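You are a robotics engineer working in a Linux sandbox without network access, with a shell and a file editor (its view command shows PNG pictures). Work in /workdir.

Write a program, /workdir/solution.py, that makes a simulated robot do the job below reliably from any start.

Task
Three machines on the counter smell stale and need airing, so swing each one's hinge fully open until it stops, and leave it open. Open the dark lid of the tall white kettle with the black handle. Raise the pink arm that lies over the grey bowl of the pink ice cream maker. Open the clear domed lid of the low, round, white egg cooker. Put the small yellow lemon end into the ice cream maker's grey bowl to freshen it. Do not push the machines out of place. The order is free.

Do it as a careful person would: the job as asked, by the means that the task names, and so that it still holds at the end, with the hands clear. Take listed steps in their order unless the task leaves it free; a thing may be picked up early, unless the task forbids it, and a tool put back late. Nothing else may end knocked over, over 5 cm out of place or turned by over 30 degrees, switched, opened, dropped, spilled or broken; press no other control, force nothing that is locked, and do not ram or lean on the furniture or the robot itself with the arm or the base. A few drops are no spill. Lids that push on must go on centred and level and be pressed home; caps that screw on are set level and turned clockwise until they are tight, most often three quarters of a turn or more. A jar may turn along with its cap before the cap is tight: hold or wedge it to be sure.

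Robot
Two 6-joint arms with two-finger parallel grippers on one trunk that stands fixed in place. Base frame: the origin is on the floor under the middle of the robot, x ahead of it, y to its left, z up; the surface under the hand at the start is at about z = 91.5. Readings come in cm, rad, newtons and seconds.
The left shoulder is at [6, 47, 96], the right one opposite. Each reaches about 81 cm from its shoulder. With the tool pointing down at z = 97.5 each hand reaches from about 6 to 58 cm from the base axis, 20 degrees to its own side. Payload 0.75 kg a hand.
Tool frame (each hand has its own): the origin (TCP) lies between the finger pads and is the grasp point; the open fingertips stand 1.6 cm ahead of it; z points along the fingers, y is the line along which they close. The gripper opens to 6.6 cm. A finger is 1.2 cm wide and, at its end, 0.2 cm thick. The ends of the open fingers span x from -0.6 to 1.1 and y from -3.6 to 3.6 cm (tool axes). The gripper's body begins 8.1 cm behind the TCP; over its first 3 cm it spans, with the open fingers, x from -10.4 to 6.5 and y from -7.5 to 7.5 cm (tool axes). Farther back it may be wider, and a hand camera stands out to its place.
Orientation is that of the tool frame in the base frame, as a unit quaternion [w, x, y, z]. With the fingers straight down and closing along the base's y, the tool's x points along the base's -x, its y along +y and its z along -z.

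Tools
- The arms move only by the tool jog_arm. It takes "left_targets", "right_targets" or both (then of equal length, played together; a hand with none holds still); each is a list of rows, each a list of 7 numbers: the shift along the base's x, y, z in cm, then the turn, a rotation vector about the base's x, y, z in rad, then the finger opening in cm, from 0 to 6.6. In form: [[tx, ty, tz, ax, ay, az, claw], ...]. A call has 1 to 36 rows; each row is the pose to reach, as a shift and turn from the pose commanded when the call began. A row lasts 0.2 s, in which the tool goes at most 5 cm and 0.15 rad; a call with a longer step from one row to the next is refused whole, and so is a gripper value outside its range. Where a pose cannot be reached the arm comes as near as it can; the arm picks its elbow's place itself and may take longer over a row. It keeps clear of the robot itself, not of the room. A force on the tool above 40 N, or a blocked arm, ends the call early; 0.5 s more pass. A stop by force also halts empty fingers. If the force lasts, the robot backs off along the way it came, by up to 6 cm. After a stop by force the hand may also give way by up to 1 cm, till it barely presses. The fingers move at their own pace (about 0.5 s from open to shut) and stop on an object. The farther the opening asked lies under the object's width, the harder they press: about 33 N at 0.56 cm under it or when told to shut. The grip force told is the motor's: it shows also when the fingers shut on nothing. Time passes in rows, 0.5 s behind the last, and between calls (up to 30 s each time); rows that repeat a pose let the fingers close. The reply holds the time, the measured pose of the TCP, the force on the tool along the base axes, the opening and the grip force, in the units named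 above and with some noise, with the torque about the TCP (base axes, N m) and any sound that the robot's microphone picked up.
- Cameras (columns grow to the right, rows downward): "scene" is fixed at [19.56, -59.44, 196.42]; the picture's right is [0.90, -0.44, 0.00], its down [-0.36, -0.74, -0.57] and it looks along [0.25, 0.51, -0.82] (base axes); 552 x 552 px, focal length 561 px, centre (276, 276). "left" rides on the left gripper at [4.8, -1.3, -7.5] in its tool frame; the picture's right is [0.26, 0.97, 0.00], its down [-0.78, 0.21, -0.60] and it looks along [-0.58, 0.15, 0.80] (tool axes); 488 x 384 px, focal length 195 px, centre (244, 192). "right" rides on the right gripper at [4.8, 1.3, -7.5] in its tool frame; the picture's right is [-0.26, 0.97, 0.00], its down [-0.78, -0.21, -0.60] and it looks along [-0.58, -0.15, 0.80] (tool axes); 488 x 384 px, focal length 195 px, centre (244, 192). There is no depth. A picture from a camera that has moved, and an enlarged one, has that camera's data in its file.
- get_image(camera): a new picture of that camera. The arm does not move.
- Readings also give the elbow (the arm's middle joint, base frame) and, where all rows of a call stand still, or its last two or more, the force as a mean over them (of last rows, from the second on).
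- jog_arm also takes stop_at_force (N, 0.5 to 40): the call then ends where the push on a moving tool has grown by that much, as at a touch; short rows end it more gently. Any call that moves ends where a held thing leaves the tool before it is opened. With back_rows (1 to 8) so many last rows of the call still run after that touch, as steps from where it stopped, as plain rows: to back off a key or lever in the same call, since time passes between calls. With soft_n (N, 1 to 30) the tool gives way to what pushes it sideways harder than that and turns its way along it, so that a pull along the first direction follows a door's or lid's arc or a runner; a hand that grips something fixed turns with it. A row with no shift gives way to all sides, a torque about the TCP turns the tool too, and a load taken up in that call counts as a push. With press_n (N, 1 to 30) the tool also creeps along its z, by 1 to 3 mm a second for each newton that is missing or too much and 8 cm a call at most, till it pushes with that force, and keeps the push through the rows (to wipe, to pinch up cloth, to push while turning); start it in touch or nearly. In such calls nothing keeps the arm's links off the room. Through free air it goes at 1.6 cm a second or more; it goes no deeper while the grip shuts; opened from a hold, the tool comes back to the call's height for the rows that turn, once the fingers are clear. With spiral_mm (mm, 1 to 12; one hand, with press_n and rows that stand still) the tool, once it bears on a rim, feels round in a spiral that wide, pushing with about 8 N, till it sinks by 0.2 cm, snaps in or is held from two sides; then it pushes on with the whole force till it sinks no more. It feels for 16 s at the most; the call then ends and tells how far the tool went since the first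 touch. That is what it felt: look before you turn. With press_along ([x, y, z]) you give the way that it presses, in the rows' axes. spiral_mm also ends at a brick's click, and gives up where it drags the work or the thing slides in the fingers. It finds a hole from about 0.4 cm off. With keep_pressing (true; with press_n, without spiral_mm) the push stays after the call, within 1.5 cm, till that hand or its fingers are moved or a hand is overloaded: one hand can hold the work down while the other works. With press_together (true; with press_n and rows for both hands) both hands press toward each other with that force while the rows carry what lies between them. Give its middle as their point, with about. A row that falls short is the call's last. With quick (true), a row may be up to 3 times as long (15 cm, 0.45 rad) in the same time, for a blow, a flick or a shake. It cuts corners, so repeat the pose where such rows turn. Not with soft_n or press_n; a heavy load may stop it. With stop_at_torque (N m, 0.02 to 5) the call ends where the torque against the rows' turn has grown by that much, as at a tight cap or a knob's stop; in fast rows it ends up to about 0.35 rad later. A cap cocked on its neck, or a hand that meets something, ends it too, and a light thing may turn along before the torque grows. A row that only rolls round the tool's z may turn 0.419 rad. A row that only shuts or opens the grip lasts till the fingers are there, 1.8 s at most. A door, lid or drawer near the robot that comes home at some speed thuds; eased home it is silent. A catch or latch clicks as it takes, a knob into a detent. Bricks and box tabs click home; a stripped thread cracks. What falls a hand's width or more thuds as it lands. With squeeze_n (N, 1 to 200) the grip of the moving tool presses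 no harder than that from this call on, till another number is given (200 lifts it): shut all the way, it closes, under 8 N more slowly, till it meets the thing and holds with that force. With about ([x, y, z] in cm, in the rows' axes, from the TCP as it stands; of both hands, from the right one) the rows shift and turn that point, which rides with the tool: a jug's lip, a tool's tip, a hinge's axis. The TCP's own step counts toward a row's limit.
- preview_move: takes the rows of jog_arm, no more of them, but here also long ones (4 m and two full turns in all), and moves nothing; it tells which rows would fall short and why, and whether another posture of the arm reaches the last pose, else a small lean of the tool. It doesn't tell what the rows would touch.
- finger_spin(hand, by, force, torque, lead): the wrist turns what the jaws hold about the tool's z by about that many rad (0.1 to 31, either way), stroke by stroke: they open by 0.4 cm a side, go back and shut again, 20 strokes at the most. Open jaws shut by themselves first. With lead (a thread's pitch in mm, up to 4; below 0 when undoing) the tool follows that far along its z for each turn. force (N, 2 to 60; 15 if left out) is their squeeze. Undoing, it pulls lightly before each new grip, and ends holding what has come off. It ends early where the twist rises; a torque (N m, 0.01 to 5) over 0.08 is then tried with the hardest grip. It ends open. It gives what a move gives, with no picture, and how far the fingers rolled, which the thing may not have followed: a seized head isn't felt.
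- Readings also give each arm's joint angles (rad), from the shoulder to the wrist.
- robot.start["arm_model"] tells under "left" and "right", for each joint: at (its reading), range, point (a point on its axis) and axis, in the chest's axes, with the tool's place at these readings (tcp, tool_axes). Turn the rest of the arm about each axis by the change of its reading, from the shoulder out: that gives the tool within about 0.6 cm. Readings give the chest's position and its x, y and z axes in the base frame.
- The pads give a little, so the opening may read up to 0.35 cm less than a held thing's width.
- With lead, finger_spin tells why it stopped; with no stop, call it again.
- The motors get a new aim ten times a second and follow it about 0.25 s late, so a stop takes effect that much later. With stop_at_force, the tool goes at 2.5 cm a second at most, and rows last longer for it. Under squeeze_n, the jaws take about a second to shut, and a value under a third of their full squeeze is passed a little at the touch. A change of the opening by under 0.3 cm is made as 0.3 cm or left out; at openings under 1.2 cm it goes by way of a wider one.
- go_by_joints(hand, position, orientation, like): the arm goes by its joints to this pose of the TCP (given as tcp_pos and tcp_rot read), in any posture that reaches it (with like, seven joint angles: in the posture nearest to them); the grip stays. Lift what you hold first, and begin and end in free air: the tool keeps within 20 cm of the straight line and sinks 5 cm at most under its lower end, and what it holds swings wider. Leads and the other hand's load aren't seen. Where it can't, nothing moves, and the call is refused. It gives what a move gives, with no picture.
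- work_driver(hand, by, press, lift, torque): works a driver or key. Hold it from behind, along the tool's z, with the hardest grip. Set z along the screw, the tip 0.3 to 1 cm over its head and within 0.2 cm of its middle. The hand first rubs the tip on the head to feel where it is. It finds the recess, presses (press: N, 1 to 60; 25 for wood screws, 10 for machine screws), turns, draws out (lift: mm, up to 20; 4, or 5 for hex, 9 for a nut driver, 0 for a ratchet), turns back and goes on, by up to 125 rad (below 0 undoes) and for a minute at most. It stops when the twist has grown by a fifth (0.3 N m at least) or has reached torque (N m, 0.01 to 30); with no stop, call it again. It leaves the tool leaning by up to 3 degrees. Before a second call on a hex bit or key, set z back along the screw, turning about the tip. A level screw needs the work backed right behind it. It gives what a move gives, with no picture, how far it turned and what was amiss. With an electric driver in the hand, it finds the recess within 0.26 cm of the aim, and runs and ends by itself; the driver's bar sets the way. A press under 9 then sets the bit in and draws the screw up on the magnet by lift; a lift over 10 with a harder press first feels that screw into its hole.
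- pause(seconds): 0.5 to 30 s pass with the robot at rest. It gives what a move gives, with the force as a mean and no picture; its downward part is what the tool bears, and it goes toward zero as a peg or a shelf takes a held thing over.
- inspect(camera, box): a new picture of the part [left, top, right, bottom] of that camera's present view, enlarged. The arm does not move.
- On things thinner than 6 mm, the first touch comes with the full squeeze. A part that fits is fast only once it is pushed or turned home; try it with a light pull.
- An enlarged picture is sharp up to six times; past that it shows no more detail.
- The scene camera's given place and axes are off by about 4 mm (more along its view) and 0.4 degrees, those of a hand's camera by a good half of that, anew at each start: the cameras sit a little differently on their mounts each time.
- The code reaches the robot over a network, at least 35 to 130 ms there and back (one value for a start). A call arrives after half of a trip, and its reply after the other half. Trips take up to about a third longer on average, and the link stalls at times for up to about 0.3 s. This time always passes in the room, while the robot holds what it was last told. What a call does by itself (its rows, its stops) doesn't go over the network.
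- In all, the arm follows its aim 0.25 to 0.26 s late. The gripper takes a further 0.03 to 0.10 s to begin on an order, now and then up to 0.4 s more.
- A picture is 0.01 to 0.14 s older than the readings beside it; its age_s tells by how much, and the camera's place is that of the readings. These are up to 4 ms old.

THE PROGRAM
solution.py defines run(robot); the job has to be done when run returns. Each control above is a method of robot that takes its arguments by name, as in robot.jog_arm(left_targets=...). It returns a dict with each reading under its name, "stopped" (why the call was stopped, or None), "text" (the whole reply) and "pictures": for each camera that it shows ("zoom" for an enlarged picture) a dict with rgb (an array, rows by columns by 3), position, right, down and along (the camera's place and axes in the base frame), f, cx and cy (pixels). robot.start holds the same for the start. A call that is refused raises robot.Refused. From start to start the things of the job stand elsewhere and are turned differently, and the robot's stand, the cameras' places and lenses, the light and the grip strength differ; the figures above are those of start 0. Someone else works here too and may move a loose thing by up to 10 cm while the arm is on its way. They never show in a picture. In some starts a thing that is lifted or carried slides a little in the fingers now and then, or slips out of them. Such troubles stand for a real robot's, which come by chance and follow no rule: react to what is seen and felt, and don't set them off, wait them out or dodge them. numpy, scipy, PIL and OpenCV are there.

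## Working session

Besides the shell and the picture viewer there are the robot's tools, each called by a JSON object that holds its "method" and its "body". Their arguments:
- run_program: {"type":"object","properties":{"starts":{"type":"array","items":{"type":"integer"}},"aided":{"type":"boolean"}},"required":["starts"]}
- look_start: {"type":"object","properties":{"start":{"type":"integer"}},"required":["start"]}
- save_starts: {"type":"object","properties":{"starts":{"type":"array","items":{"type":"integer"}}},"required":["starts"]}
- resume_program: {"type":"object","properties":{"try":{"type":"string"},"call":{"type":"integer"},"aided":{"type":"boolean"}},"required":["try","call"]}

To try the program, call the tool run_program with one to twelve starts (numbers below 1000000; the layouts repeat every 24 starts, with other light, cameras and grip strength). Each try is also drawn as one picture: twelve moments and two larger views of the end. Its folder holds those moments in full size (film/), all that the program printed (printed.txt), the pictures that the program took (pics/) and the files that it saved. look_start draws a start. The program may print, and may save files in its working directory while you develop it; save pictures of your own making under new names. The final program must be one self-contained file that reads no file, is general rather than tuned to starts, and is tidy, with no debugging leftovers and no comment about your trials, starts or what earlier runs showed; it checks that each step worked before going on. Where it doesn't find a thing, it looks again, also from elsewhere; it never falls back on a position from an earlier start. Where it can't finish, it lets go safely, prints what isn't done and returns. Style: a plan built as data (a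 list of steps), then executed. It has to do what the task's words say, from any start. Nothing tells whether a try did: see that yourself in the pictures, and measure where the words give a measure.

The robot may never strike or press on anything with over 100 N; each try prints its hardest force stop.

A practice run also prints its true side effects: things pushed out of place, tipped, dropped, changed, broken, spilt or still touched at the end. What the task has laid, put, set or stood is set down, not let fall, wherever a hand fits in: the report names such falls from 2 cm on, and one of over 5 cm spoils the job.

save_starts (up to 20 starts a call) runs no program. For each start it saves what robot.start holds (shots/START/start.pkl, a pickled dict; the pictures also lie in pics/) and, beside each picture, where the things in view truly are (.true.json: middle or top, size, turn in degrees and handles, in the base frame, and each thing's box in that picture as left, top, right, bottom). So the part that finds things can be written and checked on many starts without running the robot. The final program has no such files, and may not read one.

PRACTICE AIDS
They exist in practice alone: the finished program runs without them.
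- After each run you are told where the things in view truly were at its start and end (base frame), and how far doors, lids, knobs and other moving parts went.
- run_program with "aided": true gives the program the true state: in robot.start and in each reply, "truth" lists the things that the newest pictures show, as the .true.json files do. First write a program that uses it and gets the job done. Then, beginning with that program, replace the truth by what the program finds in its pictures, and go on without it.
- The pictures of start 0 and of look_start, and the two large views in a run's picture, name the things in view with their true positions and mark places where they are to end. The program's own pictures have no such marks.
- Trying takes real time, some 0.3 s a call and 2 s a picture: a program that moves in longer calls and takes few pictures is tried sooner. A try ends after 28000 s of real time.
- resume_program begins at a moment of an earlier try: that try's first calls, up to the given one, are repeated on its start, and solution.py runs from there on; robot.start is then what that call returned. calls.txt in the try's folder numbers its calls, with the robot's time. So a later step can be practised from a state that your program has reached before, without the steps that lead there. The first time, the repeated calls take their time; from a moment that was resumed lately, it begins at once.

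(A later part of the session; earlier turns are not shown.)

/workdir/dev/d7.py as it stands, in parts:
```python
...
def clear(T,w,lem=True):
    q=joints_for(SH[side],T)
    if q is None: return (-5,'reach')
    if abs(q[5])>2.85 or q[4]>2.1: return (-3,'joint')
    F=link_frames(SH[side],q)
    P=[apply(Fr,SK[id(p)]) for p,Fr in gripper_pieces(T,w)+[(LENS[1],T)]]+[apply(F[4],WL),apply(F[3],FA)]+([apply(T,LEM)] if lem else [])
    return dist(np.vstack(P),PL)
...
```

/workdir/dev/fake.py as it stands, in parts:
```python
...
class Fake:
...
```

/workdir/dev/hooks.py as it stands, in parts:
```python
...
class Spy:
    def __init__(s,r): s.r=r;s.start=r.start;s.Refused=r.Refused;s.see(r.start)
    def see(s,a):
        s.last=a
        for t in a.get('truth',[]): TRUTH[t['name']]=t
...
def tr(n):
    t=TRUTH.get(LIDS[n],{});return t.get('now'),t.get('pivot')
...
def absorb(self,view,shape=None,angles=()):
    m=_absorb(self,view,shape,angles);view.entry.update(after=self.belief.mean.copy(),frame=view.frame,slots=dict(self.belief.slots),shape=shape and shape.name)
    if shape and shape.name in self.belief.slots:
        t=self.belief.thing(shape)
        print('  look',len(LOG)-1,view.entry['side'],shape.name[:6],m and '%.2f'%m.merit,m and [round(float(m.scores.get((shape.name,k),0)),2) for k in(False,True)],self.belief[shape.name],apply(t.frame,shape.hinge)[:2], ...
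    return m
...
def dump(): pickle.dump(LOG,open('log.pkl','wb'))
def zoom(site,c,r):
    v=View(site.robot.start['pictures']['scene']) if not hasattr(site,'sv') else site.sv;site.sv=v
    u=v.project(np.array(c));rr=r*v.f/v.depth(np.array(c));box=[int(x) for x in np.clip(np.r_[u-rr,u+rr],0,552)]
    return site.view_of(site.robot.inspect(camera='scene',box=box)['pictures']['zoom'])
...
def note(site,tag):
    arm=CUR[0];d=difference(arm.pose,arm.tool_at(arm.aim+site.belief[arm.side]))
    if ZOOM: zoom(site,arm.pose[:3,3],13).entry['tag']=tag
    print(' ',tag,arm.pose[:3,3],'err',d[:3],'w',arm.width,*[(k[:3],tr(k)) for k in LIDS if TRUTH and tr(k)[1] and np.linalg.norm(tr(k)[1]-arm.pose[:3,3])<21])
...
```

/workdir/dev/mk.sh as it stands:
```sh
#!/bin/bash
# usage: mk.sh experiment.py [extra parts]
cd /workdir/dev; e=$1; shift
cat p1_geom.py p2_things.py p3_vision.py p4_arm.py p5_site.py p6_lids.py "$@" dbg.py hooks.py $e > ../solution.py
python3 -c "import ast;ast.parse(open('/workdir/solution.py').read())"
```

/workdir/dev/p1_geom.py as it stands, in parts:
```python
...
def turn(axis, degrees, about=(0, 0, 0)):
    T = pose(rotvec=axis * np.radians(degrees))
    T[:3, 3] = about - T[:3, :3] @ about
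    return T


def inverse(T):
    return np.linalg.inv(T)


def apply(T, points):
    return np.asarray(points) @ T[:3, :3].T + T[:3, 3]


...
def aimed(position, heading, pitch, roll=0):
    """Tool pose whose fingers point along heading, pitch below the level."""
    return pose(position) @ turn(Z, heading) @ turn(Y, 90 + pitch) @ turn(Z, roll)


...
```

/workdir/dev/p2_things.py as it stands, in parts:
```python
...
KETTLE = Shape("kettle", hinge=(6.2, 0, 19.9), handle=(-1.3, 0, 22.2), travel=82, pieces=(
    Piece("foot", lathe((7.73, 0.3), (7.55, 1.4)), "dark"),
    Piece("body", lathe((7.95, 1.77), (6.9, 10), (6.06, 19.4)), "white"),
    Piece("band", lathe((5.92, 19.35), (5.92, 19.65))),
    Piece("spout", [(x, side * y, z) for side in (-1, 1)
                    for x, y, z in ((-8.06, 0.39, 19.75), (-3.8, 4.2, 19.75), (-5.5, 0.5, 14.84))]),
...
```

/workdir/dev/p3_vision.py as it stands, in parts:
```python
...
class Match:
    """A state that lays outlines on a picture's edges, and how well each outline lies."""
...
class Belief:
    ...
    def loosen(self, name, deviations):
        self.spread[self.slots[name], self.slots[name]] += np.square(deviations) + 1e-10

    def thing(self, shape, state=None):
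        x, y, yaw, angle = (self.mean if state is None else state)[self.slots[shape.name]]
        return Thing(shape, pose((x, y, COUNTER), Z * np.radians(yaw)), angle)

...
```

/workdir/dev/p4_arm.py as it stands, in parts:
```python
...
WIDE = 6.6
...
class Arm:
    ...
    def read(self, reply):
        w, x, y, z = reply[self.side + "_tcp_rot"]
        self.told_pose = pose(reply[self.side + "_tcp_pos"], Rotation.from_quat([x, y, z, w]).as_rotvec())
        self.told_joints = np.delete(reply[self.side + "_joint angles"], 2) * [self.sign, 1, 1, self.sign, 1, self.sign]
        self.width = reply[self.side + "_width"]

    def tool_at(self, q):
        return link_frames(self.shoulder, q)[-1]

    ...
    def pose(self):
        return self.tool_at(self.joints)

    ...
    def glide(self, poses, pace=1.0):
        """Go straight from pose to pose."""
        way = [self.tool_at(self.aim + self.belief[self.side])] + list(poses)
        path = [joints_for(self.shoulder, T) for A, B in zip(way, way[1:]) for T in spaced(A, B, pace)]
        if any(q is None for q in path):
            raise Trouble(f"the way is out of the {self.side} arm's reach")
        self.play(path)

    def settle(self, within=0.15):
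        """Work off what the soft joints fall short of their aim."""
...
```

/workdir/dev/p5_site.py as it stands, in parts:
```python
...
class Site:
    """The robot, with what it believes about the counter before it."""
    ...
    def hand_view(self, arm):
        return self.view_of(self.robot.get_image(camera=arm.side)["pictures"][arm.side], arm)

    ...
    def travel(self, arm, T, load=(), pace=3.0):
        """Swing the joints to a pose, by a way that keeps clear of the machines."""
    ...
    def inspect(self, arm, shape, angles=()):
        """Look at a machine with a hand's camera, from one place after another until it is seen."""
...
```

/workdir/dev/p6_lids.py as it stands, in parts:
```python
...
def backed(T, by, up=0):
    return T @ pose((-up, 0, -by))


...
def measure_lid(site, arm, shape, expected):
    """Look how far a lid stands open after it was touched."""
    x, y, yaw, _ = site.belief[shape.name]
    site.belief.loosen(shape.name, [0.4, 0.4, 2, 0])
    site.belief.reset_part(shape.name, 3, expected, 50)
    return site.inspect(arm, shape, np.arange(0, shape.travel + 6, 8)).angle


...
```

View /tmp/a.png

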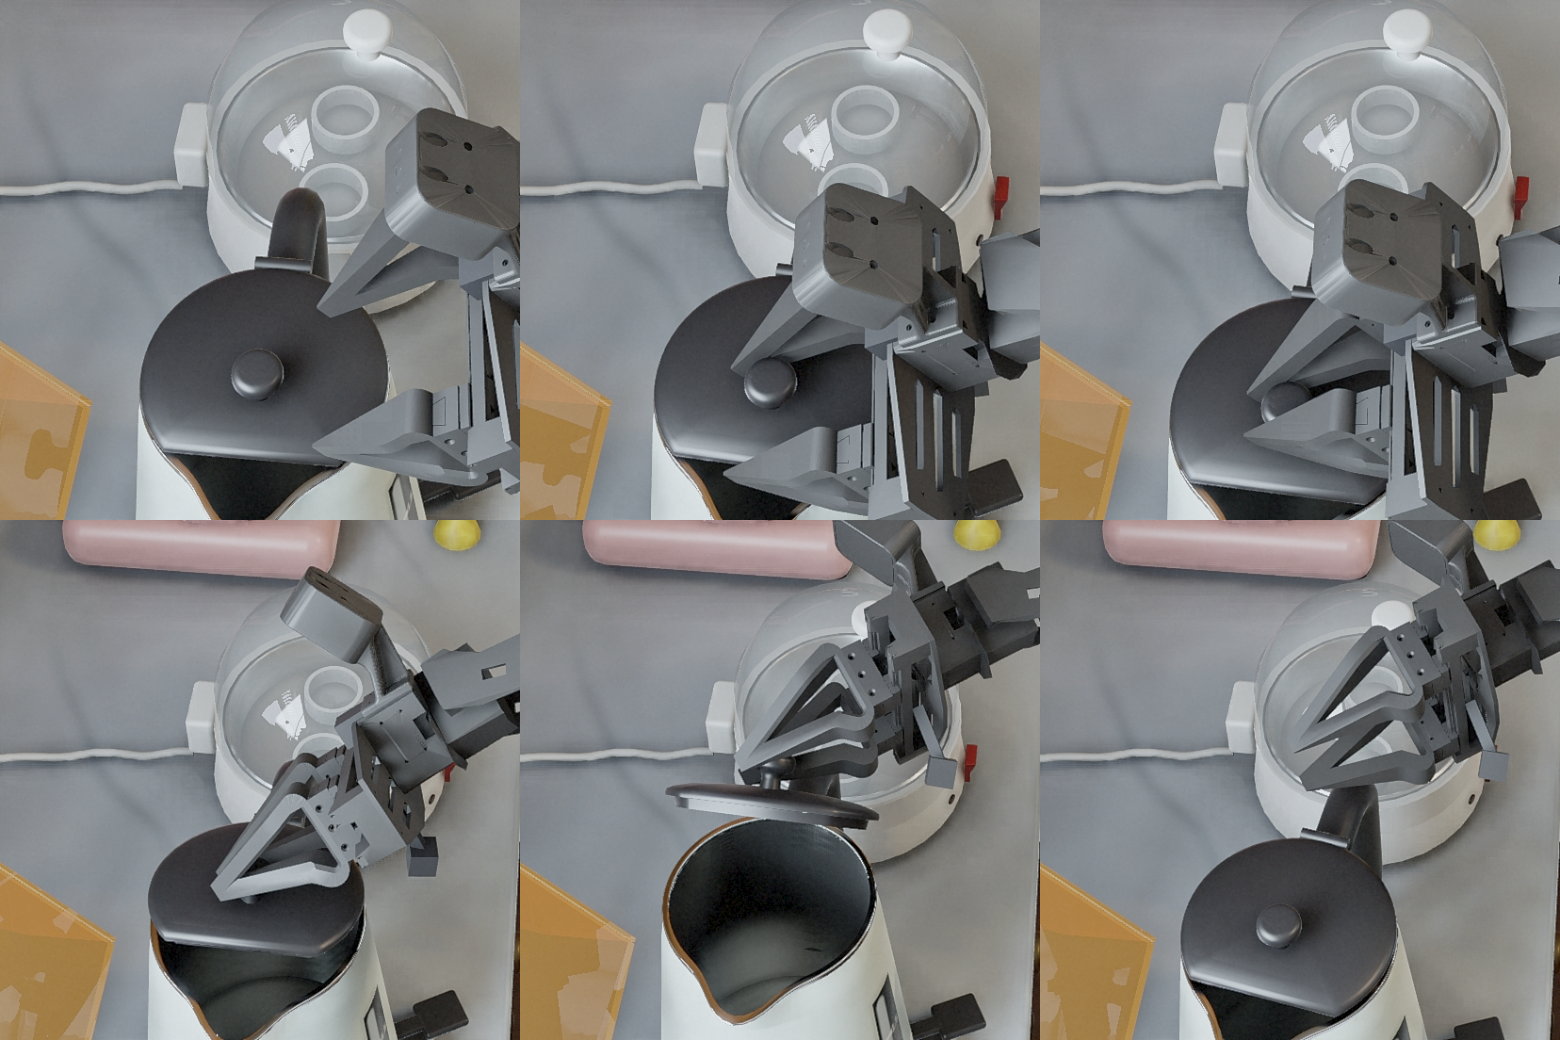

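```bash
cd /workdir/dev; cat > e5.py <<'E'
def tip_pose(thing,x,z,pitch,heading=0):
    return thing.frame@aimed((x,0,z),heading,pitch,90)@pose((-.3,WIDE/2,-1.6))
def run(robot):
    import traceback
    site=aided_site(robot);arm=site.arms[0];shape=KETTLE
    def nt(t):
        note(site,t);print('      F',site.robot.last['left_contact_force'],site.robot.last['left_torque'])
    try:
        site.inspect(arm,shape)
        t=site.belief.thing(shape)
        site.travel(arm,backed(tip_pose(t,-3.5,18.2,47),6))
        site.absorb(site.hand_view(arm),shape);t=site.belief.thing(shape)
        T=tip_pose(t,-3.5,18.2,47)
        arm.glide([backed(T,2.5)]);arm.settle();nt('before')
        arm.glide([T],.5);nt('in');site.hand_view(arm)
        def lever(a):
            p=apply(turn(Y,-a,(-6.6,0,19.75)),(-3.5,0,18.2));return tip_pose(t,p[0],p[2],47-a)
        for a in(14,28,42):
            arm.glide([lever(a-7),lever(a)],.3);nt('lever %d'%a)
        def arc(a):
            p=apply(turn(Y,a,shape.hinge),(np.interp(a,(10,35),(-3.2,-2)),0,19.4));return tip_pose(t,p[0],p[2],np.interp(a,(10,82),(5,12)))
        arm.glide([arc(a) for a in(10,20,30,40)],.6);nt('40')
        arm.glide([arc(a) for a in(50,60,70,76)],.6);nt('76')
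        arm.glide([arc(82)],.3);nt('82')
        arm.glide([arc(85)],.3);nt('85')
        arm.glide([backed(arc(82),1)],.2);arm.glide([backed(arc(82),6)],1);nt('back')
        measure_lid(site,arm,shape,82)
    except Trouble: traceback.print_exc(file=sys.stdout)
    dump()
E
cat > dry2.py <<'E'
src=lambda *f:''.join(open('/workdir/dev/'+x).read() for x in f)
exec(src('design.py'));exec(src('p4_arm.py','p5_site.py','p6_lids.py','hooks.py','fake.py',sys.argv[1]))
ZOOM=False
r=Fake(0);TRUTH['egg cooker lid']=dict(pivot=[50.8,-11+float(sys.argv[2]),99.3]);site0=aided_site(r);TRUTH.clear()
aided_site=lambda r:site0
Site.hand_view=lambda s,a:None
Site.absorb=lambda s,v,shape=None,angles=():Match(0,0,1,{(shape.name,True):1})
run(r)
E
OMP_NUM_THREADS=1 python3 dry2.py e5.py 0 | grep jog; ./mk.sh e5.py
```

```text
   jog left 12 [ 30.6   23.52 122.39] [-44. -20.  85.   0.  80.   0.] hood/cab (22.72, 'counter')
   jog left 25 [ 42.04  18.46 117.51] [-23.   7.  69. -39.  85. 153.] hood/cab (7.11, 'hood')
   jog left 5 [ 42.08  16.08 114.95] [-26.   8.  73. -38.  79. 154.] hood/cab (5.45, 'hood')
   jog left 7 [ 42.11  14.37 113.12] [-28.   9.  75. -38.  75. 154.] hood/cab (4.34, 'hood')
   jog left 13 [ 42.1   14.96 114.14] [-23.   6.  85. -55.  70. 167.] hood/cab (4.34, 'hood')
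   jog left 13 [ 42.09  15.77 114.98] [ -19.    4.   94.  -73.   69. -179.] hood/cab (4.29, 'hood')
   jog left 13 [ 42.07  16.76 115.6 ] [ -16.    4.  101.  -90.   72. -165.] hood/cab (2.29, 'hood')
   jog left 11 [ 42.12  13.73 119.78] [ -21.    5.   91.  -84.   68. -177.] hood/cab (2.29, 'hood')
   jog left 12 [ 42.2    9.38 122.79] [-27.   8.  78. -75.  64. 170.] hood/cab (5.17, 'hood')
   jog left 4 [ 42.21   8.51 123.01] [-28.   9.  76. -74.  63. 168.] hood/cab (7.26, 'hood')
   jog left 3 [ 42.22   8.09 123.09] [-28.  10.  75. -74.  63. 168.] hood/cab (7.44, 'hood')
   jog left 9 [ 42.2    9.49 123.22] [-27.   8.  77. -74.  64. 169.] hood/cab (7.48, 'hood')
   jog left 7 [ 42.11  14.38 124.26] [-20.   4.  80. -75.  71. 170.] hood/cab (8.68, 'hood')
   jog left 27 [ 30.6   23.52 122.39] [-44. -20.  85.  -0.  80.   0.] hood/cab (9.37, 'hood')
```

```bash
cd /workdir/dev; for h in 0 10 20; do sed -i "s/^def tip_pose.*/def tip_pose(thing,x,z,pitch,heading=$h):/; s/heading,pitch,90)@pose((-.3,WIDE\/2/heading,pitch,-90)@pose((-.3,-WIDE\/2/" e5.py; echo h $h; OMP_NUM_THREADS=1 python3 dry2.py e5.py 0 | grep jog | sed -n '2,9p'; done
```

```text
h 0
   jog left 13 [ 42.64  18.47 117.51] [-22.   8.  68. -39.  85. -27.] hood/cab (4.72, 'hood')
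   jog left 5 [ 42.68  16.09 114.95] [-25.   9.  71. -38.  80. -26.] hood/cab (2.86, 'hood')
   jog left 7 [ 42.71  14.38 113.12] [-27.  10.  73. -38.  76. -26.] hood/cab (1.76, 'hood')
   jog left 13 [ 42.7   14.97 114.14] [-23.   7.  83. -55.  70. -13.] hood/cab (1.76, 'hood')
   jog left 13 [ 42.69  15.78 114.98] [-19.   5.  92. -72.  69.   1.] hood/cab (1.39, 'hood')
   jog left 13 [ 42.67  16.77 115.6 ] [-16.   5. 100. -90.  72.  15.] hood/cab (1.06, 'hood')
   jog left 11 [ 42.72  13.74 119.78] [-20.   6.  90. -84.  68.   3.] hood/cab (0.94, 'hood')
   jog left 12 [ 42.8    9.39 122.79] [-26.   9.  77. -75.  64. -10.] hood/cab (1.52, 'hood')
h 10
   jog left 13 [ 42.15  18.48 117.51] [-24.   3.  75. -35.  77. -35.] hood/cab (6.38, 'hood')
   jog left 5 [ 42.61  16.13 114.95] [-27.   5.  77. -34.  72. -35.] hood/cab (4.21, 'hood')
   jog left 7 [ 42.94  14.46 113.12] [-29.   7.  78. -34.  68. -35.] hood/cab (2.87, 'hood')
   jog left 13 [ 42.78  15.03 114.14] [-25.   2.  90. -52.  60. -20.] hood/cab (2.87, 'hood')
   jog left 13 [ 42.61  15.82 114.98] [-21.  -1.  99. -73.  57.  -2.] hood/cab (3.0, 'hood')
   jog left 13 [ 42.44  16.8  115.6 ] [-18.  -1. 108. -94.  61.  17.] hood/cab (2.69, 'hood')
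   jog left 11 [ 42.52  13.77 119.78] [-23.  -1.  97. -85.  56.   3.] hood/cab (2.82, 'hood')
   jog left 12 [ 42.63   9.43 122.79] [-29.   3.  85. -74.  51. -12.] hood/cab (3.56, 'hood')
h 20
   jog left 15 [ 41.68  18.39 117.51] [-27.  -1.  80. -29.  69. -46.] hood/cab (9.31, 'hood')
   jog left 5 [ 42.53  16.16 114.95] [-30.   1.  82. -29.  64. -46.] hood/cab (5.78, 'hood')
   jog left 7 [ 43.14  14.57 113.12] [-31.   4.  82. -28.  61. -46.] hood/cab (4.21, 'hood')
   jog left 13 [ 42.84  15.1  114.14] [-28.  -2.  94. -47.  49. -30.] hood/cab (4.21, 'hood')
   jog left 13 [ 42.52  15.85 114.98] [-24.  -6. 105. -72.  44.  -6.] hood/cab (4.75, 'hood')
   jog left 13 [ 42.21  16.79 115.6 ] [ -22.   -6.  114. -100.   48.   19.] hood/cab (4.17, 'hood')
   jog left 11 [ 42.32  13.77 119.78] [-27.  -6. 103. -86.  42.   2.] hood/cab (4.23, 'hood')
   jog left 12 [ 42.47   9.43 122.79] [-33.  -2.  90. -70.  38. -17.] hood/cab (5.77, 'hood')
```

```bash
cd /workdir/dev; sed -i "s/^def tip_pose.*/def tip_pose(thing,x,z,pitch,heading=15):/; s/aimed((x,0,z),heading/aimed((x,.9,z),heading/" e5.py; ./mk.sh e5.py
```

```text
(no output)
```

{"method": "run_program", "body": {"starts": [21,0], "aided": true}}

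```text
start 21: the program crashed; ended at 9 s after 6 calls; force stops 0; side effects: none; picture: runs/009_start21/film.png
truly, at the start (base frame, cm): kettle lid middle [42.3, 12.2, 111.4], turned to -0.0 degrees (shut 0.0, open 82.0); ice cream maker arm middle [57.5, -38.0, 112.1], turned to -0.0 degrees (shut 0.0, open 95.0); egg cooker lid middle [41.9, -11.0, 104.7], turned to -0.0 degrees (shut 0.0, open 100.0); lemon end middle [34.5, -35.9, 92.6], turned 169.0 degrees; freezer bowl middle [52.1, -38.0, 103.0], turned -90.0 degrees; brown egg middle [32.0, -52.1, 94.1], turned 57.0 degrees; brown egg middle [38.4, -52.1, 94.1], turned 57.0 degrees; brown egg middle [32.0, -57.3, 94.1], turned 57.0 degrees; carrot end middle [36.0, 37.5, 93.5], turned 90.0 degrees; ice cream maker switch middle [43.6, -43.2, 94.9], turned to -0.0 degrees (shut 0.0, open 18.0); brown egg middle [38.4, -57.3, 94.1], turned 57.0 degrees; egg tray middle [35.5, -57.0, 92.6], turned 90.0 degrees; scrap dish middle [36.0, 35.5, 93.3], turned 90.0 degrees; brown egg middle [32.0, -62.5, 94.1], turned 57.0 degrees; brown egg middle [38.4, -62.5, 94.1], turned 57.0 degrees; ice cream dasher middle [54.0, -38.0, 103.5], turned to 0.0 degrees (shut 0.0, open 360.0)
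truly, at the end (base frame, cm): kettle lid middle [42.3, 12.2, 111.4], turned to -0.0 degrees (shut 0.0, open 82.0); ice cream maker arm middle [57.5, -38.0, 112.1], turned to -0.0 degrees (shut 0.0, open 95.0); egg cooker lid middle [41.9, -11.0, 104.7], turned to -0.0 degrees (shut 0.0, open 100.0); lemon end middle [34.5, -35.9, 92.6], turned 169.0 degrees; freezer bowl middle [52.1, -38.0, 103.0], turned -90.0 degrees; kettle middle [42.2, 9.4, 101.3], turned -90.0 degrees; popcorn popper hood middle [61.2, 20.0, 116.6], turned to -0.0 degrees (shut 0.0, open 95.0); brown egg middle [32.0, -52.1, 94.1], turned 57.0 degrees; popcorn popper switch middle [57.8, 20.0, 96.7], turned to -0.0 degrees (shut 0.0, open 18.0); brown egg middle [38.4, -52.1, 94.1], turned 57.0 degrees; brown egg middle [32.0, -57.3, 94.1], turned 57.0 degrees; ice cream maker switch middle [43.6, -43.2, 94.9], turned to -0.0 degrees (shut 0.0, open 18.0); brown egg middle [38.4, -57.3, 94.1], turned 57.0 degrees; kettle switch middle [32.6, 7.0, 93.7], turned to -0.0 degrees (shut 0.0, open 14.0); egg tray middle [35.5, -57.0, 92.6], turned 90.0 degrees; hot-air popcorn popper middle [65.0, 20.0, 102.0], turned -90.0 degrees
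truly, parts that move: kettle lid turns from 0 (shut) to 82 (open) degrees: -0 at the start, -0 to -0 on the way, -0 at the end; ice cream maker arm turns from 0 (shut) to 95 (open) degrees: -0 at the start, -0 to -0 on the way, -0 at the end; egg cooker lid turns from 0 (shut) to 100 (open) degrees: -0 at the start, -0 to -0 on the way, -0 at the end; ice cream maker switch turns from 0 (shut) to 18 (open) degrees: -0 at the start, -0 to -0 on the way, -0 at the end; ice cream dasher turns from 0 (shut) to 360 (open) degrees: 0 at the start, 0 to 0 on the way, 0 at the end; popcorn popper hood turns from 0 (shut) to 95 (open) degrees: -0 at the start, -0 to -0 on the way, -0 at the end; popcorn popper switch turns from 0 (shut) to 18 (open) degrees: -0 at the start, -0 to -0 on the way, -0 at the end; kettle switch turns from 0 (shut) to 14 (open) degrees: -0 at the start, -0 to -0 on the way, -0 at the end
  look 0 left kettle 0.71 [0.74, 0.82] [ 42.11  12.22 -89.23   0.08] [42.19  6.02] -0.0 [42.2, 6.3, 111.4]
  look 1 left kettle 0.76 [0.71, 0.85] [ 41.67  12.15 -89.09  -0.09] [41.77  5.95] -0.0 [42.2, 6.3, 111.4]
  before [ 42.67  16.15 114.94] err [-0.03  0.04 -0.01] w 6.6 ('ket', (-0.0, [42.2, 6.3, 111.4]))
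Traceback (most recent call last):
  File "solution.py", line 881, in run
    arm.glide([backed(T,2.5)]);arm.settle();nt('before')
                                            ~~^^^^^^^^^^
  File "solution.py", line 874, in nt
    note(site,t);print('      F',site.robot.last['left_contact_force'],site.robot.last['left_torque'])
                                 ~~~~~~~~~~~~~~~^^^^^^^^^^^^^^^^^^^^^^
KeyError: 'left_contact_force'

start 0: the program crashed; ended at 10 s after 6 calls; force stops 0; side effects: none; picture: runs/009_start0/film.png
truly, at the start (base frame, cm): kettle lid middle [42.3, 12.2, 111.4], turned to -0.0 degrees (shut 0.0, open 82.0); ice cream maker arm middle [57.5, -38.0, 112.1], turned to -0.0 degrees (shut 0.0, open 95.0); egg cooker lid middle [41.9, -11.0, 104.7], turned to -0.0 degrees (shut 0.0, open 100.0); lemon end middle [31.2, -32.6, 92.6], turned -23.0 degrees; freezer bowl middle [52.1, -38.0, 103.0], turned -90.0 degrees; brown egg middle [32.0, -52.1, 94.1], turned 57.0 degrees; brown egg middle [38.4, -52.1, 94.1], turned 57.0 degrees; brown egg middle [32.0, -57.3, 94.1], turned 57.0 degrees; carrot end middle [36.0, 37.5, 93.5], turned 90.0 degrees; ice cream maker switch middle [43.6, -43.2, 94.9], turned to -0.0 degrees (shut 0.0, open 18.0); brown egg middle [38.4, -57.3, 94.1], turned 57.0 degrees; egg tray middle [35.5, -57.0, 92.6], turned 90.0 degrees; scrap dish middle [36.0, 35.5, 93.3], turned 90.0 degrees; brown egg middle [32.0, -62.5, 94.1], turned 57.0 degrees; brown egg middle [38.4, -62.5, 94.1], turned 57.0 degrees; ice cream dasher middle [54.0, -38.0, 103.5], turned to 0.0 degrees (shut 0.0, open 360.0)
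truly, at the end (base frame, cm): kettle lid middle [42.3, 12.2, 111.4], turned to -0.0 degrees (shut 0.0, open 82.0); ice cream maker arm middle [57.5, -38.0, 112.1], turned to -0.0 degrees (shut 0.0, open 95.0); egg cooker lid middle [41.9, -11.0, 104.7], turned to -0.0 degrees (shut 0.0, open 100.0); lemon end middle [31.2, -32.6, 92.6], turned -23.0 degrees; freezer bowl middle [52.1, -38.0, 103.0], turned -90.0 degrees; kettle middle [42.2, 9.4, 101.3], turned -90.0 degrees; popcorn popper hood middle [61.2, 20.0, 116.6], turned to -0.0 degrees (shut 0.0, open 95.0); brown egg middle [32.0, -52.1, 94.1], turned 57.0 degrees; popcorn popper switch middle [57.8, 20.0, 96.7], turned to -0.0 degrees (shut 0.0, open 18.0); brown egg middle [38.4, -52.1, 94.1], turned 57.0 degrees; brown egg middle [32.0, -57.3, 94.1], turned 57.0 degrees; ice cream maker switch middle [43.6, -43.2, 94.9], turned to -0.0 degrees (shut 0.0, open 18.0); brown egg middle [38.4, -57.3, 94.1], turned 57.0 degrees; kettle switch middle [32.6, 7.0, 93.7], turned to -0.0 degrees (shut 0.0, open 14.0); egg tray middle [35.5, -57.0, 92.6], turned 90.0 degrees; hot-air popcorn popper middle [65.0, 20.0, 102.0], turned -90.0 degrees
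truly, parts that move: kettle lid turns from 0 (shut) to 82 (open) degrees: -0 at the start, -0 to -0 on the way, -0 at the end; ice cream maker arm turns from 0 (shut) to 95 (open) degrees: -0 at the start, -0 to -0 on the way, -0 at the end; egg cooker lid turns from 0 (shut) to 100 (open) degrees: -0 at the start, -0 to -0 on the way, -0 at the end; ice cream maker switch turns from 0 (shut) to 18 (open) degrees: -0 at the start, -0 to -0 on the way, -0 at the end; ice cream dasher turns from 0 (shut) to 360 (open) degrees: 0 at the start, 0 to 0 on the way, 0 at the end; popcorn popper hood turns from 0 (shut) to 95 (open) degrees: -0 at the start, -0 to -0 on the way, -0 at the end; popcorn popper switch turns from 0 (shut) to 18 (open) degrees: -0 at the start, -0 to -0 on the way, -0 at the end; kettle switch turns from 0 (shut) to 14 (open) degrees: -0 at the start, -0 to -0 on the way, -0 at the end
  look 0 left kettle 0.68 [0.69, 0.73] [ 42.3   12.23 -89.14   0.03] [42.39  6.03] -0.0 [42.2, 6.3, 111.4]
  look 1 left kettle 0.74 [0.66, 0.82] [ 42.22  12.14 -89.53  -0.08] [42.27  5.94] -0.0 [42.2, 6.3, 111.4]
  before [ 43.26  16.03 115.03] err [-0.03 -0.06  0.09] w 6.6 ('ket', (-0.0, [42.2, 6.3, 111.4]))
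Traceback (most recent call last):
  File "solution.py", line 881, in run
    arm.glide([backed(T,2.5)]);arm.settle();nt('before')
                                            ~~^^^^^^^^^^
  File "solution.py", line 874, in nt
    note(site,t);print('      F',site.robot.last['left_contact_force'],site.robot.last['left_torque'])
                                 ~~~~~~~~~~~~~~~^^^^^^^^^^^^^^^^^^^^^^
KeyError: 'left_contact_force'
```

```bash
cd /workdir/dev; sed -i "s/^        s.last=a$/        s.last={**getattr(s,'_l',{}),**a};s._l=s.last/; s/def __init__(s,r): s.r=r;/def __init__(s,r): s._l={};s.r=r;/" hooks.py; ./mk.sh e5.py
```

```text
(no output)
```

{"method": "run_program", "body": {"starts": [21], "aided": true}}

```text
start 21: the program ran to its end; ended at 38 s after 28 calls; force stops 0; side effects: none; picture: runs/010_start21/film.png
truly, at the start (base frame, cm): kettle lid middle [42.3, 12.2, 111.4], turned to -0.0 degrees (shut 0.0, open 82.0); ice cream maker arm middle [57.5, -38.0, 112.1], turned to -0.0 degrees (shut 0.0, open 95.0); egg cooker lid middle [41.9, -11.0, 104.7], turned to -0.0 degrees (shut 0.0, open 100.0); lemon end middle [34.5, -35.9, 92.6], turned 169.0 degrees; freezer bowl middle [52.1, -38.0, 103.0], turned -90.0 degrees; brown egg middle [32.0, -52.1, 94.1], turned 57.0 degrees; brown egg middle [38.4, -52.1, 94.1], turned 57.0 degrees; brown egg middle [32.0, -57.3, 94.1], turned 57.0 degrees; carrot end middle [36.0, 37.5, 93.5], turned 90.0 degrees; ice cream maker switch middle [43.6, -43.2, 94.9], turned to -0.0 degrees (shut 0.0, open 18.0); brown egg middle [38.4, -57.3, 94.1], turned 57.0 degrees; egg tray middle [35.5, -57.0, 92.6], turned 90.0 degrees; scrap dish middle [36.0, 35.5, 93.3], turned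 90.0 degrees; brown egg middle [32.0, -62.5, 94.1], turned 57.0 degrees; brown egg middle [38.4, -62.5, 94.1], turned 57.0 degrees; ice cream dasher middle [54.0, -38.0, 103.5], turned to 0.0 degrees (shut 0.0, open 360.0)
truly, at the end (base frame, cm): kettle lid middle [42.4, 6.9, 117.1], turned to 81.9 degrees (shut 0.0, open 82.0); ice cream maker arm middle [57.5, -38.0, 112.1], turned to -0.0 degrees (shut 0.0, open 95.0); egg cooker lid middle [41.9, -11.0, 104.7], turned to -0.0 degrees (shut 0.0, open 100.0); lemon end middle [34.5, -35.9, 92.6], turned 169.0 degrees; freezer bowl middle [52.1, -38.0, 103.0], turned -90.0 degrees; brown egg middle [32.0, -52.1, 94.1], turned 57.0 degrees; brown egg middle [38.4, -52.1, 94.1], turned 57.0 degrees; brown egg middle [32.0, -57.3, 94.1], turned 57.0 degrees; ice cream maker switch middle [43.6, -43.2, 94.9], turned to -0.0 degrees (shut 0.0, open 18.0); brown egg middle [38.4, -57.3, 94.1], turned 57.0 degrees; egg tray middle [35.5, -57.0, 92.6], turned 90.0 degrees; brown egg middle [32.0, -62.5, 94.1], turned 57.0 degrees; brown egg middle [38.4, -62.5, 94.1], turned 57.0 degrees; ice cream dasher middle [54.0, -38.0, 103.5], turned to 0.0 degrees (shut 0.0, open 360.0); kettle middle [42.4, 9.0, 101.3], turned -91.0 degrees; popcorn popper hood middle [61.2, 20.0, 116.6], turned to -0.0 degrees (shut 0.0, open 95.0)
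truly, parts that move: kettle lid turns from 0 (shut) to 82 (open) degrees: -0 at the start, -0 to 82 on the way, 81.9 at the end; ice cream maker arm turns from 0 (shut) to 95 (open) degrees: -0 at the start, -0 to -0 on the way, -0 at the end; egg cooker lid turns from 0 (shut) to 100 (open) degrees: -0 at the start, -0 to -0 on the way, -0 at the end; ice cream maker switch turns from 0 (shut) to 18 (open) degrees: -0 at the start, -0 to -0 on the way, -0 at the end; ice cream dasher turns from 0 (shut) to 360 (open) degrees: 0 at the start, 0 to 0 on the way, 0 at the end; popcorn popper hood turns from 0 (shut) to 95 (open) degrees: -0 at the start, -0 to -0 on the way, -0 at the end; popcorn popper switch turns from 0 (shut) to 18 (open) degrees: -0 at the start, -0 to -0 on the way, -0 at the end; kettle switch turns from 0 (shut) to 14 (open) degrees: -0 at the start, -0 to -0 on the way, 0 at the end
  look 0 left kettle 0.70 [0.73, 0.8] [ 42.13  12.19 -89.09   0.03] [42.23  5.99] -0.0 [42.2, 6.3, 111.4]
  look 1 left kettle 0.76 [0.72, 0.84] [ 41.67  12.12 -88.96  -0.13] [41.78  5.93] -0.0 [42.2, 6.3, 111.4]
  before [ 42.69  16.14 114.86] err [ 0.    0.05 -0.09] w 6.6 ('ket', (-0.0, [42.2, 6.3, 111.4]))
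      F [0.2, 0.0, 6.1] [0.34, 0.27, -0.16]
  in [ 43.08  14.72 113.75] err [-0.08  0.27  0.63] w 6.58 ('ket', (0.0, [42.2, 6.3, 111.4]))
      F [-0.5, 5.2, 12.4] [0.58, 0.51, -0.23]
  lever 14 [ 42.91  15.06 114.2 ] err [-0.02  0.06  0.07] w 6.58 ('ket', (2.8, [42.3, 6.0, 111.4]))
      F [12.8, -5.7, 7.7] [0.36, 0.34, -0.33]
  lever 28 [ 42.81  15.79 115.07] err [0.13 0.01 0.09] w 6.58 ('ket', (6.9, [42.4, 6.0, 111.4]))
      F [13.3, -4.7, 4.1] [0.25, 0.17, -0.29]
  lever 42 [ 42.32  16.72 115.67] err [-0.11 -0.02  0.07] w 6.58 ('ket', (12.3, [42.4, 6.0, 111.4]))
      F [5.7, -4.3, 4.2] [0.37, 0.02, 0.36]
  40 [ 42.5   13.67 119.68] err [-0.04 -0.04 -0.09] w 6.6 ('ket', (43.0, [42.4, 6.0, 111.4]))
      F [-10.3, 7.6, -5.2] [-0.09, 0.1, -0.42]
  76 [ 42.74   9.37 122.71] err [ 0.07 -0.01 -0.08] w 6.6 ('ket', (81.7, [42.4, 6.0, 111.4]))
      F [-10.3, 9.6, -6.4] [0.0, 0.15, -0.43]
  82 [ 42.77   8.44 122.93] err [ 0.08 -0.07 -0.08] w 6.6 ('ket', (82.0, [42.4, 5.8, 111.4]))
      F [-11.5, 9.4, -6.1] [0.08, 0.22, -0.46]
  85 [ 42.91   8.12 122.87] err [ 0.21  0.03 -0.22] w 6.6 ('ket', (82.0, [42.4, 5.6, 111.4]))
      F [-10.7, 10.9, -5.0] [0.09, 0.19, -0.44]
  back [ 41.13  14.02 123.93] err [ 0.05 -0.12 -0.32] w 6.6 ('ket', (81.9, [42.4, 6.0, 111.4]))
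      F [12.7, -8.2, 5.9] [0.02, -0.19, 0.42]
  look 13 left kettle 0.72 [0.7, 0.83] [ 41.86  11.93 -89.43  83.04] [41.92  5.73] 81.9 [42.4, 6.0, 111.4]
```

```bash
cd /workdir/runs; cat > ../dev/zs.py <<'E'
import cv2,numpy as np,glob,sys
F=sorted(glob.glob(f'/workdir/runs/{sys.argv[1]}/pics/*.png'))
F=[f for f in F if any(k in f for k in sys.argv[2].split(','))];F=eval('F[%s]'%sys.argv[3]) if len(sys.argv)>3 else F
n=int(sys.argv[4]) if len(sys.argv)>4 else 4;S=1520//n
ims=[]
for f in F:
    i=cv2.imread(f);i=(255*(cv2.resize(i,(S,S*i.shape[0]//i.shape[1]),interpolation=cv2.INTER_AREA)/255.)**.65).astype(np.uint8);cv2.putText(i,f.split('/')[-1][:-4],(3,15),0,.5,(0,255,255),1);ims.append(i)
h=max(i.shape[0] for i in ims);ims=[cv2.copyMakeBorder(i,0,h-i.shape[0],0,0,0) for i in ims]
while len(ims)%n: ims.append(ims[0]*0)
cv2.imwrite('/tmp/a.png',np.vstack([np.hstack(ims[i:i+n]) for i in range(0,len(ims),n)]))
E
python3 ../dev/zs.py 010_start21 zoom,left 2:
```

```text
(no output)
```

View /tmp/a.png

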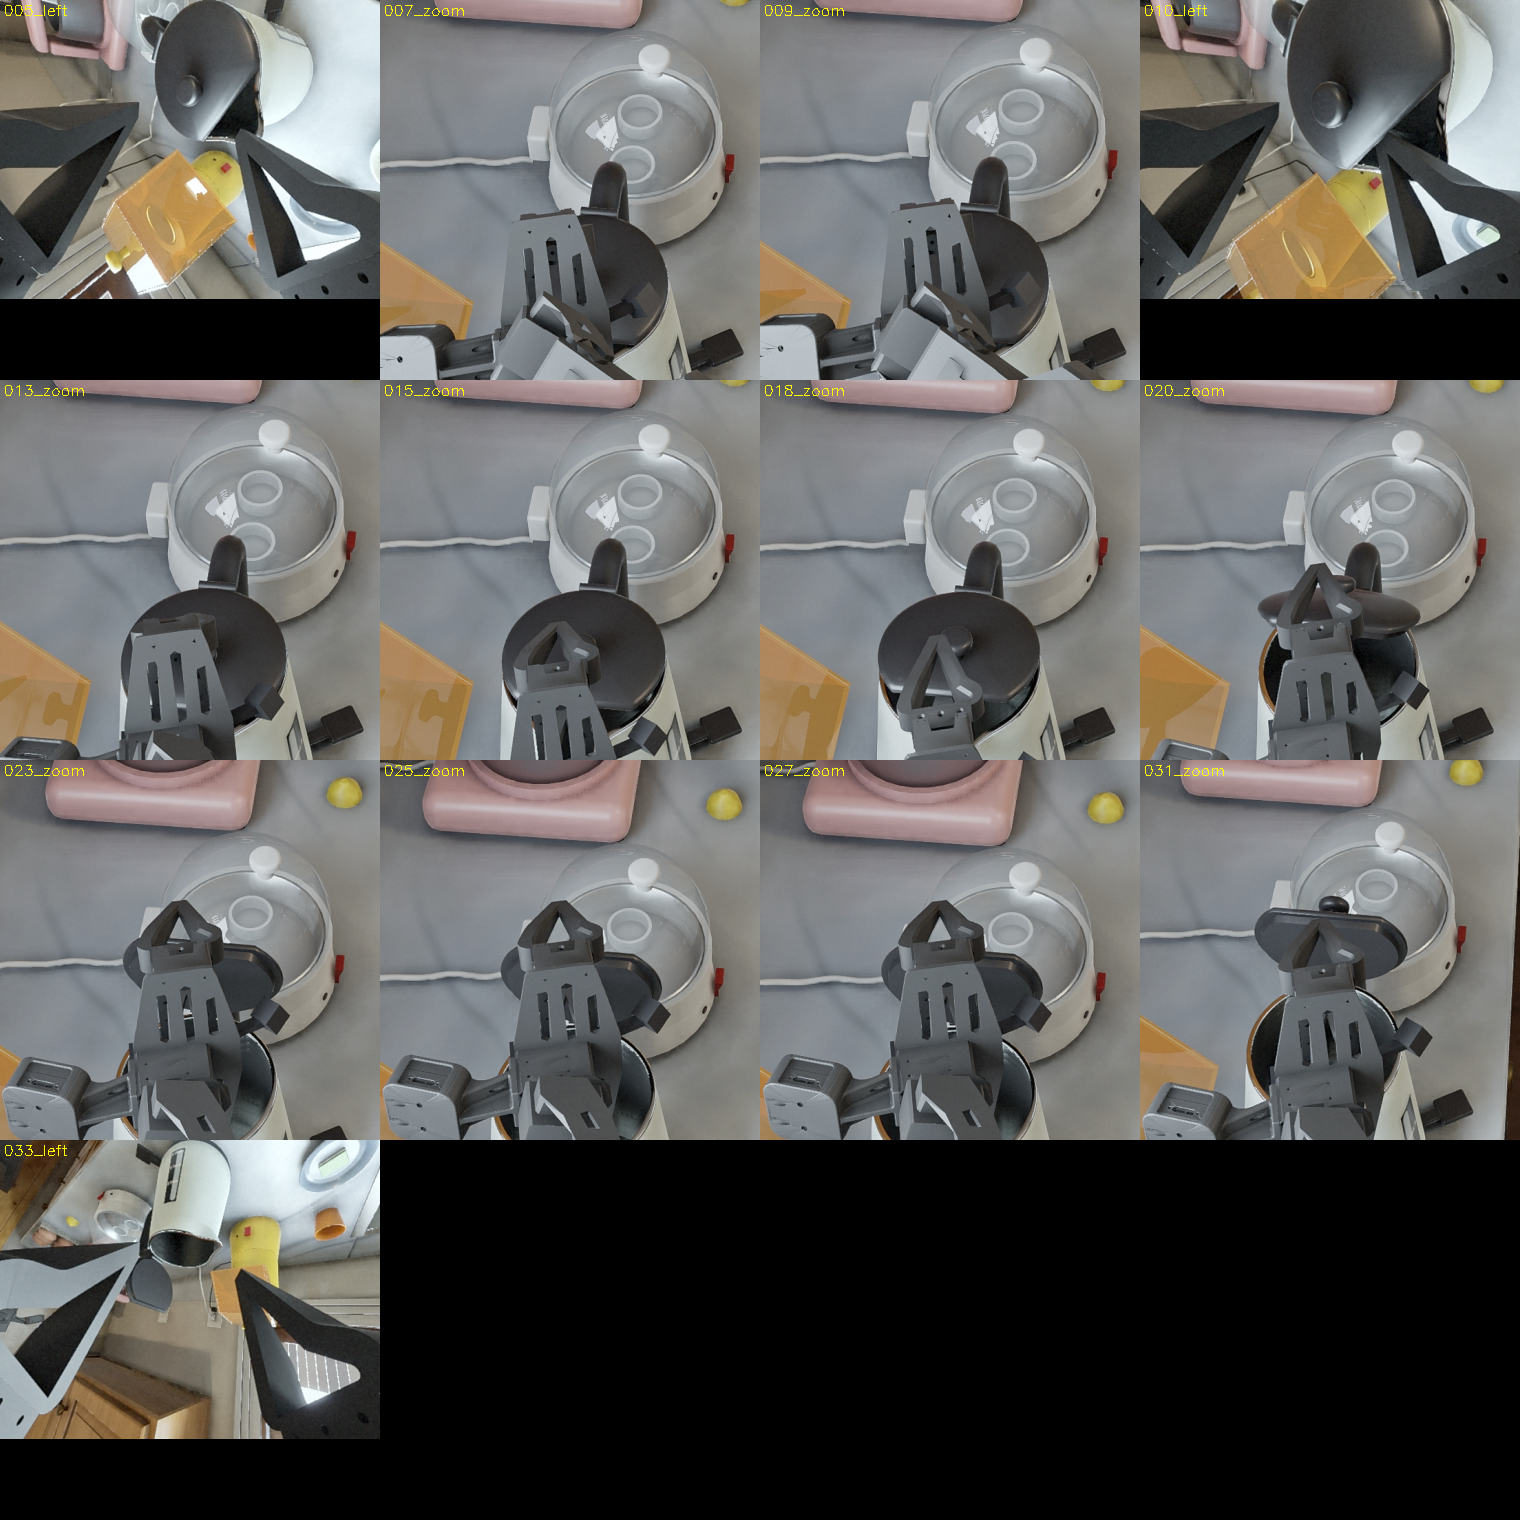

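```bash
cd /workdir/dev; cat > e6.py <<'E'
def tip_pose(thing,p,pitch,heading=15):
    return thing.frame@aimed(np.add(p,(0,.7,0)),heading,pitch,-90)@pose((-.3,-WIDE/2,-1.6))
def run(robot):
    import traceback
    site=aided_site(robot);arm=site.arms[0];shape=KETTLE
    def nt(tag,z=True):
        if z: zoom(site,[42,13,110],13)
        d=apply(inverse(t.frame),[apply(T,(.3,WIDE/2,1.6)) for T in(arm.pose,arm.tool_at(arm.aim+site.belief[arm.side]))])
        print('  ',tag,'tip',d[0],'err',d[0]-d[1],tr('kettle') if z else '',*[l for l in site.robot.last['text'].split('\n') if 'sound' in l or 'click' in l])
    try:
        site.inspect(arm,shape)
        P=56;TIP=(-3.9,0,17.9);FUL=(-6,0,19.75)
        for off in((0,0,0),(.5,0,0),(-.6,0,0),(0,0,.6),(0,0,-.5),(0,.7,0),(0,-.7,0)):
            print('off',off)
            t=site.belief.thing(shape)
            site.travel(arm,backed(tip_pose(t,TIP,P),6))
            site.absorb(site.hand_view(arm),shape);t=site.belief.thing(shape)
            def lever(a): return tip_pose(t,apply(turn(Y,-a,FUL),TIP)+off,P-a)
            arm.glide([backed(lever(0),3.5)]);arm.settle()
            arm.glide([lever(0)],.5);nt('in',0)
            arm.glide([lever(a) for a in(8,16,24)],.4);nt('lever 24')
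            arm.glide([lever(a) for a in(32,40,48)],.4);nt('lever 48')
            arm.glide([lever(30),lever(10),backed(lever(5),4)],1);nt('out')
            up=tip_pose(t,(-3,-.7,23),56)
            arm.glide([up,tip_pose(t,(-3.2,-.7,19.2),56),up],.8);nt('shut')
            site.belief.loosen('kettle',[.3,.3,2,0])
    except Trouble: traceback.print_exc(file=sys.stdout)
    dump()
E
./mk.sh e6.py
```

```text
(no output)
```

{"method": "run_program", "body": {"starts": [0], "aided": true}}

```text
start 0: the program ran to its end; ended at 155 s after 91 calls; force stops 0; side effects: none; picture: runs/011_start0/film.png
truly, at the start (base frame, cm): kettle lid middle [42.3, 12.2, 111.4], turned to -0.0 degrees (shut 0.0, open 82.0); ice cream maker arm middle [57.5, -38.0, 112.1], turned to -0.0 degrees (shut 0.0, open 95.0); egg cooker lid middle [41.9, -11.0, 104.7], turned to -0.0 degrees (shut 0.0, open 100.0); lemon end middle [31.2, -32.6, 92.6], turned -23.0 degrees; freezer bowl middle [52.1, -38.0, 103.0], turned -90.0 degrees; brown egg middle [32.0, -52.1, 94.1], turned 57.0 degrees; brown egg middle [38.4, -52.1, 94.1], turned 57.0 degrees; brown egg middle [32.0, -57.3, 94.1], turned 57.0 degrees; carrot end middle [36.0, 37.5, 93.5], turned 90.0 degrees; ice cream maker switch middle [43.6, -43.2, 94.9], turned to -0.0 degrees (shut 0.0, open 18.0); brown egg middle [38.4, -57.3, 94.1], turned 57.0 degrees; egg tray middle [35.5, -57.0, 92.6], turned 90.0 degrees; scrap dish middle [36.0, 35.5, 93.3], turned 90.0 degrees; brown egg middle [32.0, -62.5, 94.1], turned 57.0 degrees; brown egg middle [38.4, -62.5, 94.1], turned 57.0 degrees; ice cream dasher middle [54.0, -38.0, 103.5], turned to 0.0 degrees (shut 0.0, open 360.0)
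truly, at the end (base frame, cm): kettle lid middle [42.9, 11.9, 111.4], turned to -0.0 degrees (shut 0.0, open 82.0); ice cream maker arm middle [57.5, -38.0, 112.1], turned to -0.0 degrees (shut 0.0, open 95.0); egg cooker lid middle [41.9, -11.0, 104.7], turned to -0.0 degrees (shut 0.0, open 100.0); lemon end middle [31.2, -32.6, 92.6], turned -23.0 degrees; freezer bowl middle [52.1, -38.0, 103.0], turned -90.0 degrees; popcorn popper hood middle [61.2, 20.0, 116.6], turned to -0.0 degrees (shut 0.0, open 95.0); kettle middle [42.9, 9.1, 101.3], turned -90.0 degrees; brown egg middle [32.0, -52.1, 94.1], turned 57.0 degrees; brown egg middle [38.4, -52.1, 94.1], turned 57.0 degrees; brown egg middle [32.0, -57.3, 94.1], turned 57.0 degrees; ice cream maker switch middle [43.6, -43.2, 94.9], turned to -0.0 degrees (shut 0.0, open 18.0); brown egg middle [38.4, -57.3, 94.1], turned 57.0 degrees; egg tray middle [35.5, -57.0, 92.6], turned 90.0 degrees; popcorn popper switch middle [57.8, 20.0, 96.7], turned to -0.0 degrees (shut 0.0, open 18.0); brown egg middle [32.0, -62.5, 94.1], turned 57.0 degrees; kettle switch middle [33.2, 6.6, 93.7], turned to 0.0 degrees (shut 0.0, open 14.0)
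truly, parts that move: kettle lid turns from 0 (shut) to 82 (open) degrees: -0 at the start, -0 to 12 on the way, -0 at the end; ice cream maker arm turns from 0 (shut) to 95 (open) degrees: -0 at the start, -0 to -0 on the way, -0 at the end; egg cooker lid turns from 0 (shut) to 100 (open) degrees: -0 at the start, -0 to -0 on the way, -0 at the end; ice cream maker switch turns from 0 (shut) to 18 (open) degrees: -0 at the start, -0 to -0 on the way, -0 at the end; ice cream dasher turns from 0 (shut) to 360 (open) degrees: 0 at the start, 0 to 0 on the way, 0 at the end; popcorn popper hood turns from 0 (shut) to 95 (open) degrees: -0 at the start, -0 to -0 on the way, -0 at the end; popcorn popper switch turns from 0 (shut) to 18 (open) degrees: -0 at the start, -0 to -0 on the way, -0 at the end; kettle switch turns from 0 (shut) to 14 (open) degrees: -0 at the start, -0 to -0 on the way, 0 at the end
-4.01  0.76 19.31] err [-0.08  0.06  0.4 ] (0.1, [42.5, 6.3, 111.4])
   lever 48 tip [-4.03  0.73 21.06] err [-0.21  0.03  0.99] (7.9, [42.5, 6.3, 111.4])
   out tip [-6.85 -0.2  21.89] err [-0.07 -0.25  0.69] (2.9, [42.5, 6.3, 111.4])
    ! ['heard: click']
   shut tip [-3.14 -0.09 23.37] err [-0.14 -0.09  0.37] (-0.0, [42.5, 6.3, 111.4])
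off (0, 0, 0.6)
  look 16 left kettle 0.73 [0.65, 0.77] [ 42.48  12.09 -89.81  -0.04] [42.5   5.89] -0.0 [42.5, 6.3, 111.4]
   in tip [-3.93  0.76 18.8 ] err [-0.03  0.06  0.3 ] 
   lever 24 tip [-3.3   0.78 19.22] err [ 0.02  0.08 -0.3 ] (3.6, [42.5, 6.2, 111.4])
   lever 48 tip [-3.3   0.68 20.92] err [-0.08 -0.02  0.25] (11.3, [42.5, 6.2, 111.4])
   out tip [-6.23 -0.02 21.89] err [-0.05 -0.06  0.09] (2.9, [42.5, 6.2, 111.4])
    ! ['heard: click']
   shut tip [-3.    0.03 22.91] err [-0.    0.03 -0.09] (-0.0, [42.5, 6.2, 111.4])
off (0, 0, -0.5)
  look 21 left kettle 0.72 [0.64, 0.78] [ 42.5   12.03 -89.68  -0.07] [42.54  5.83] -0.0 [42.5, 6.2, 111.4]
   in tip [-3.95  0.55 18.81] err [-0.05 -0.15  1.41] 
   lever 24 tip [-3.48  0.75 19.28] err [-0.15  0.05  0.87] (3.0, [42.6, 6.1, 111.4])
   lever 48 tip [-3.5   0.65 20.97] err [-0.28 -0.05  1.39] (10.8, [42.6, 6.1, 111.4])
   out tip [-6.19 -0.08 21.07] err [-0.01 -0.13  0.37] (2.9, [42.8, 6.2, 111.4])
    ! ['heard: click']
   shut tip [-2.99  0.02 22.85] err [ 0.01  0.02 -0.15] (-0.0, [42.8, 6.2, 111.4])
off (0, 0.7, 0)
  look 26 left kettle 0.72 [0.66, 0.74] [ 42.63  12.02 -88.95  -0.07] [42.75  5.82] -0.0 [42.8, 6.2, 111.4]
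   in tip [-3.93  1.31 18.87] err [-0.03 -0.09  0.97] 
   lever 24 tip [-3.4   1.47 19.33] err [-0.07  0.07  0.42] (3.4, [42.8, 6.1, 111.4])
   lever 48 tip [-3.38  1.38 21.04] err [-0.16 -0.02  0.96] (11.8, [42.8, 6.1, 111.4])
   out tip [-6.17  0.61 21.42] err [ 0.01 -0.14  0.23] (2.9, [42.9, 6.1, 111.4])
    ! ['heard: click']
   shut tip [-3.03  0.   22.91] err [-0.03  0.   -0.09] (-0.0, [42.9, 6.1, 111.4])
off (0, -0.7, 0)
  look 31 left kettle 0.73 [0.66, 0.78] [ 42.79  11.9  -89.18  -0.08] [42.88  5.7 ] -0.0 [42.9, 6.1, 111.4]
   in tip [-3.9   0.01 18.66] err [-0.    0.01  0.76] 
   lever 24 tip [-3.38  0.24 19.27] err [-0.05  0.24  0.35] (3.4, [42.9, 6.1, 111.4])
   lever 48 tip [-3.43  0.23 21.04] err [-0.21  0.23  0.97] (11.8, [42.9, 6.1, 111.4])
   out tip [-6.3  -0.67 21.81] err [-0.12 -0.01  0.62] (2.9, [42.9, 6.1, 111.4])
    ! ['heard: click']
   shut tip [-3.1   0.05 23.25] err [-0.1   0.05  0.25] (-0.0, [42.9, 6.1, 111.4])
```

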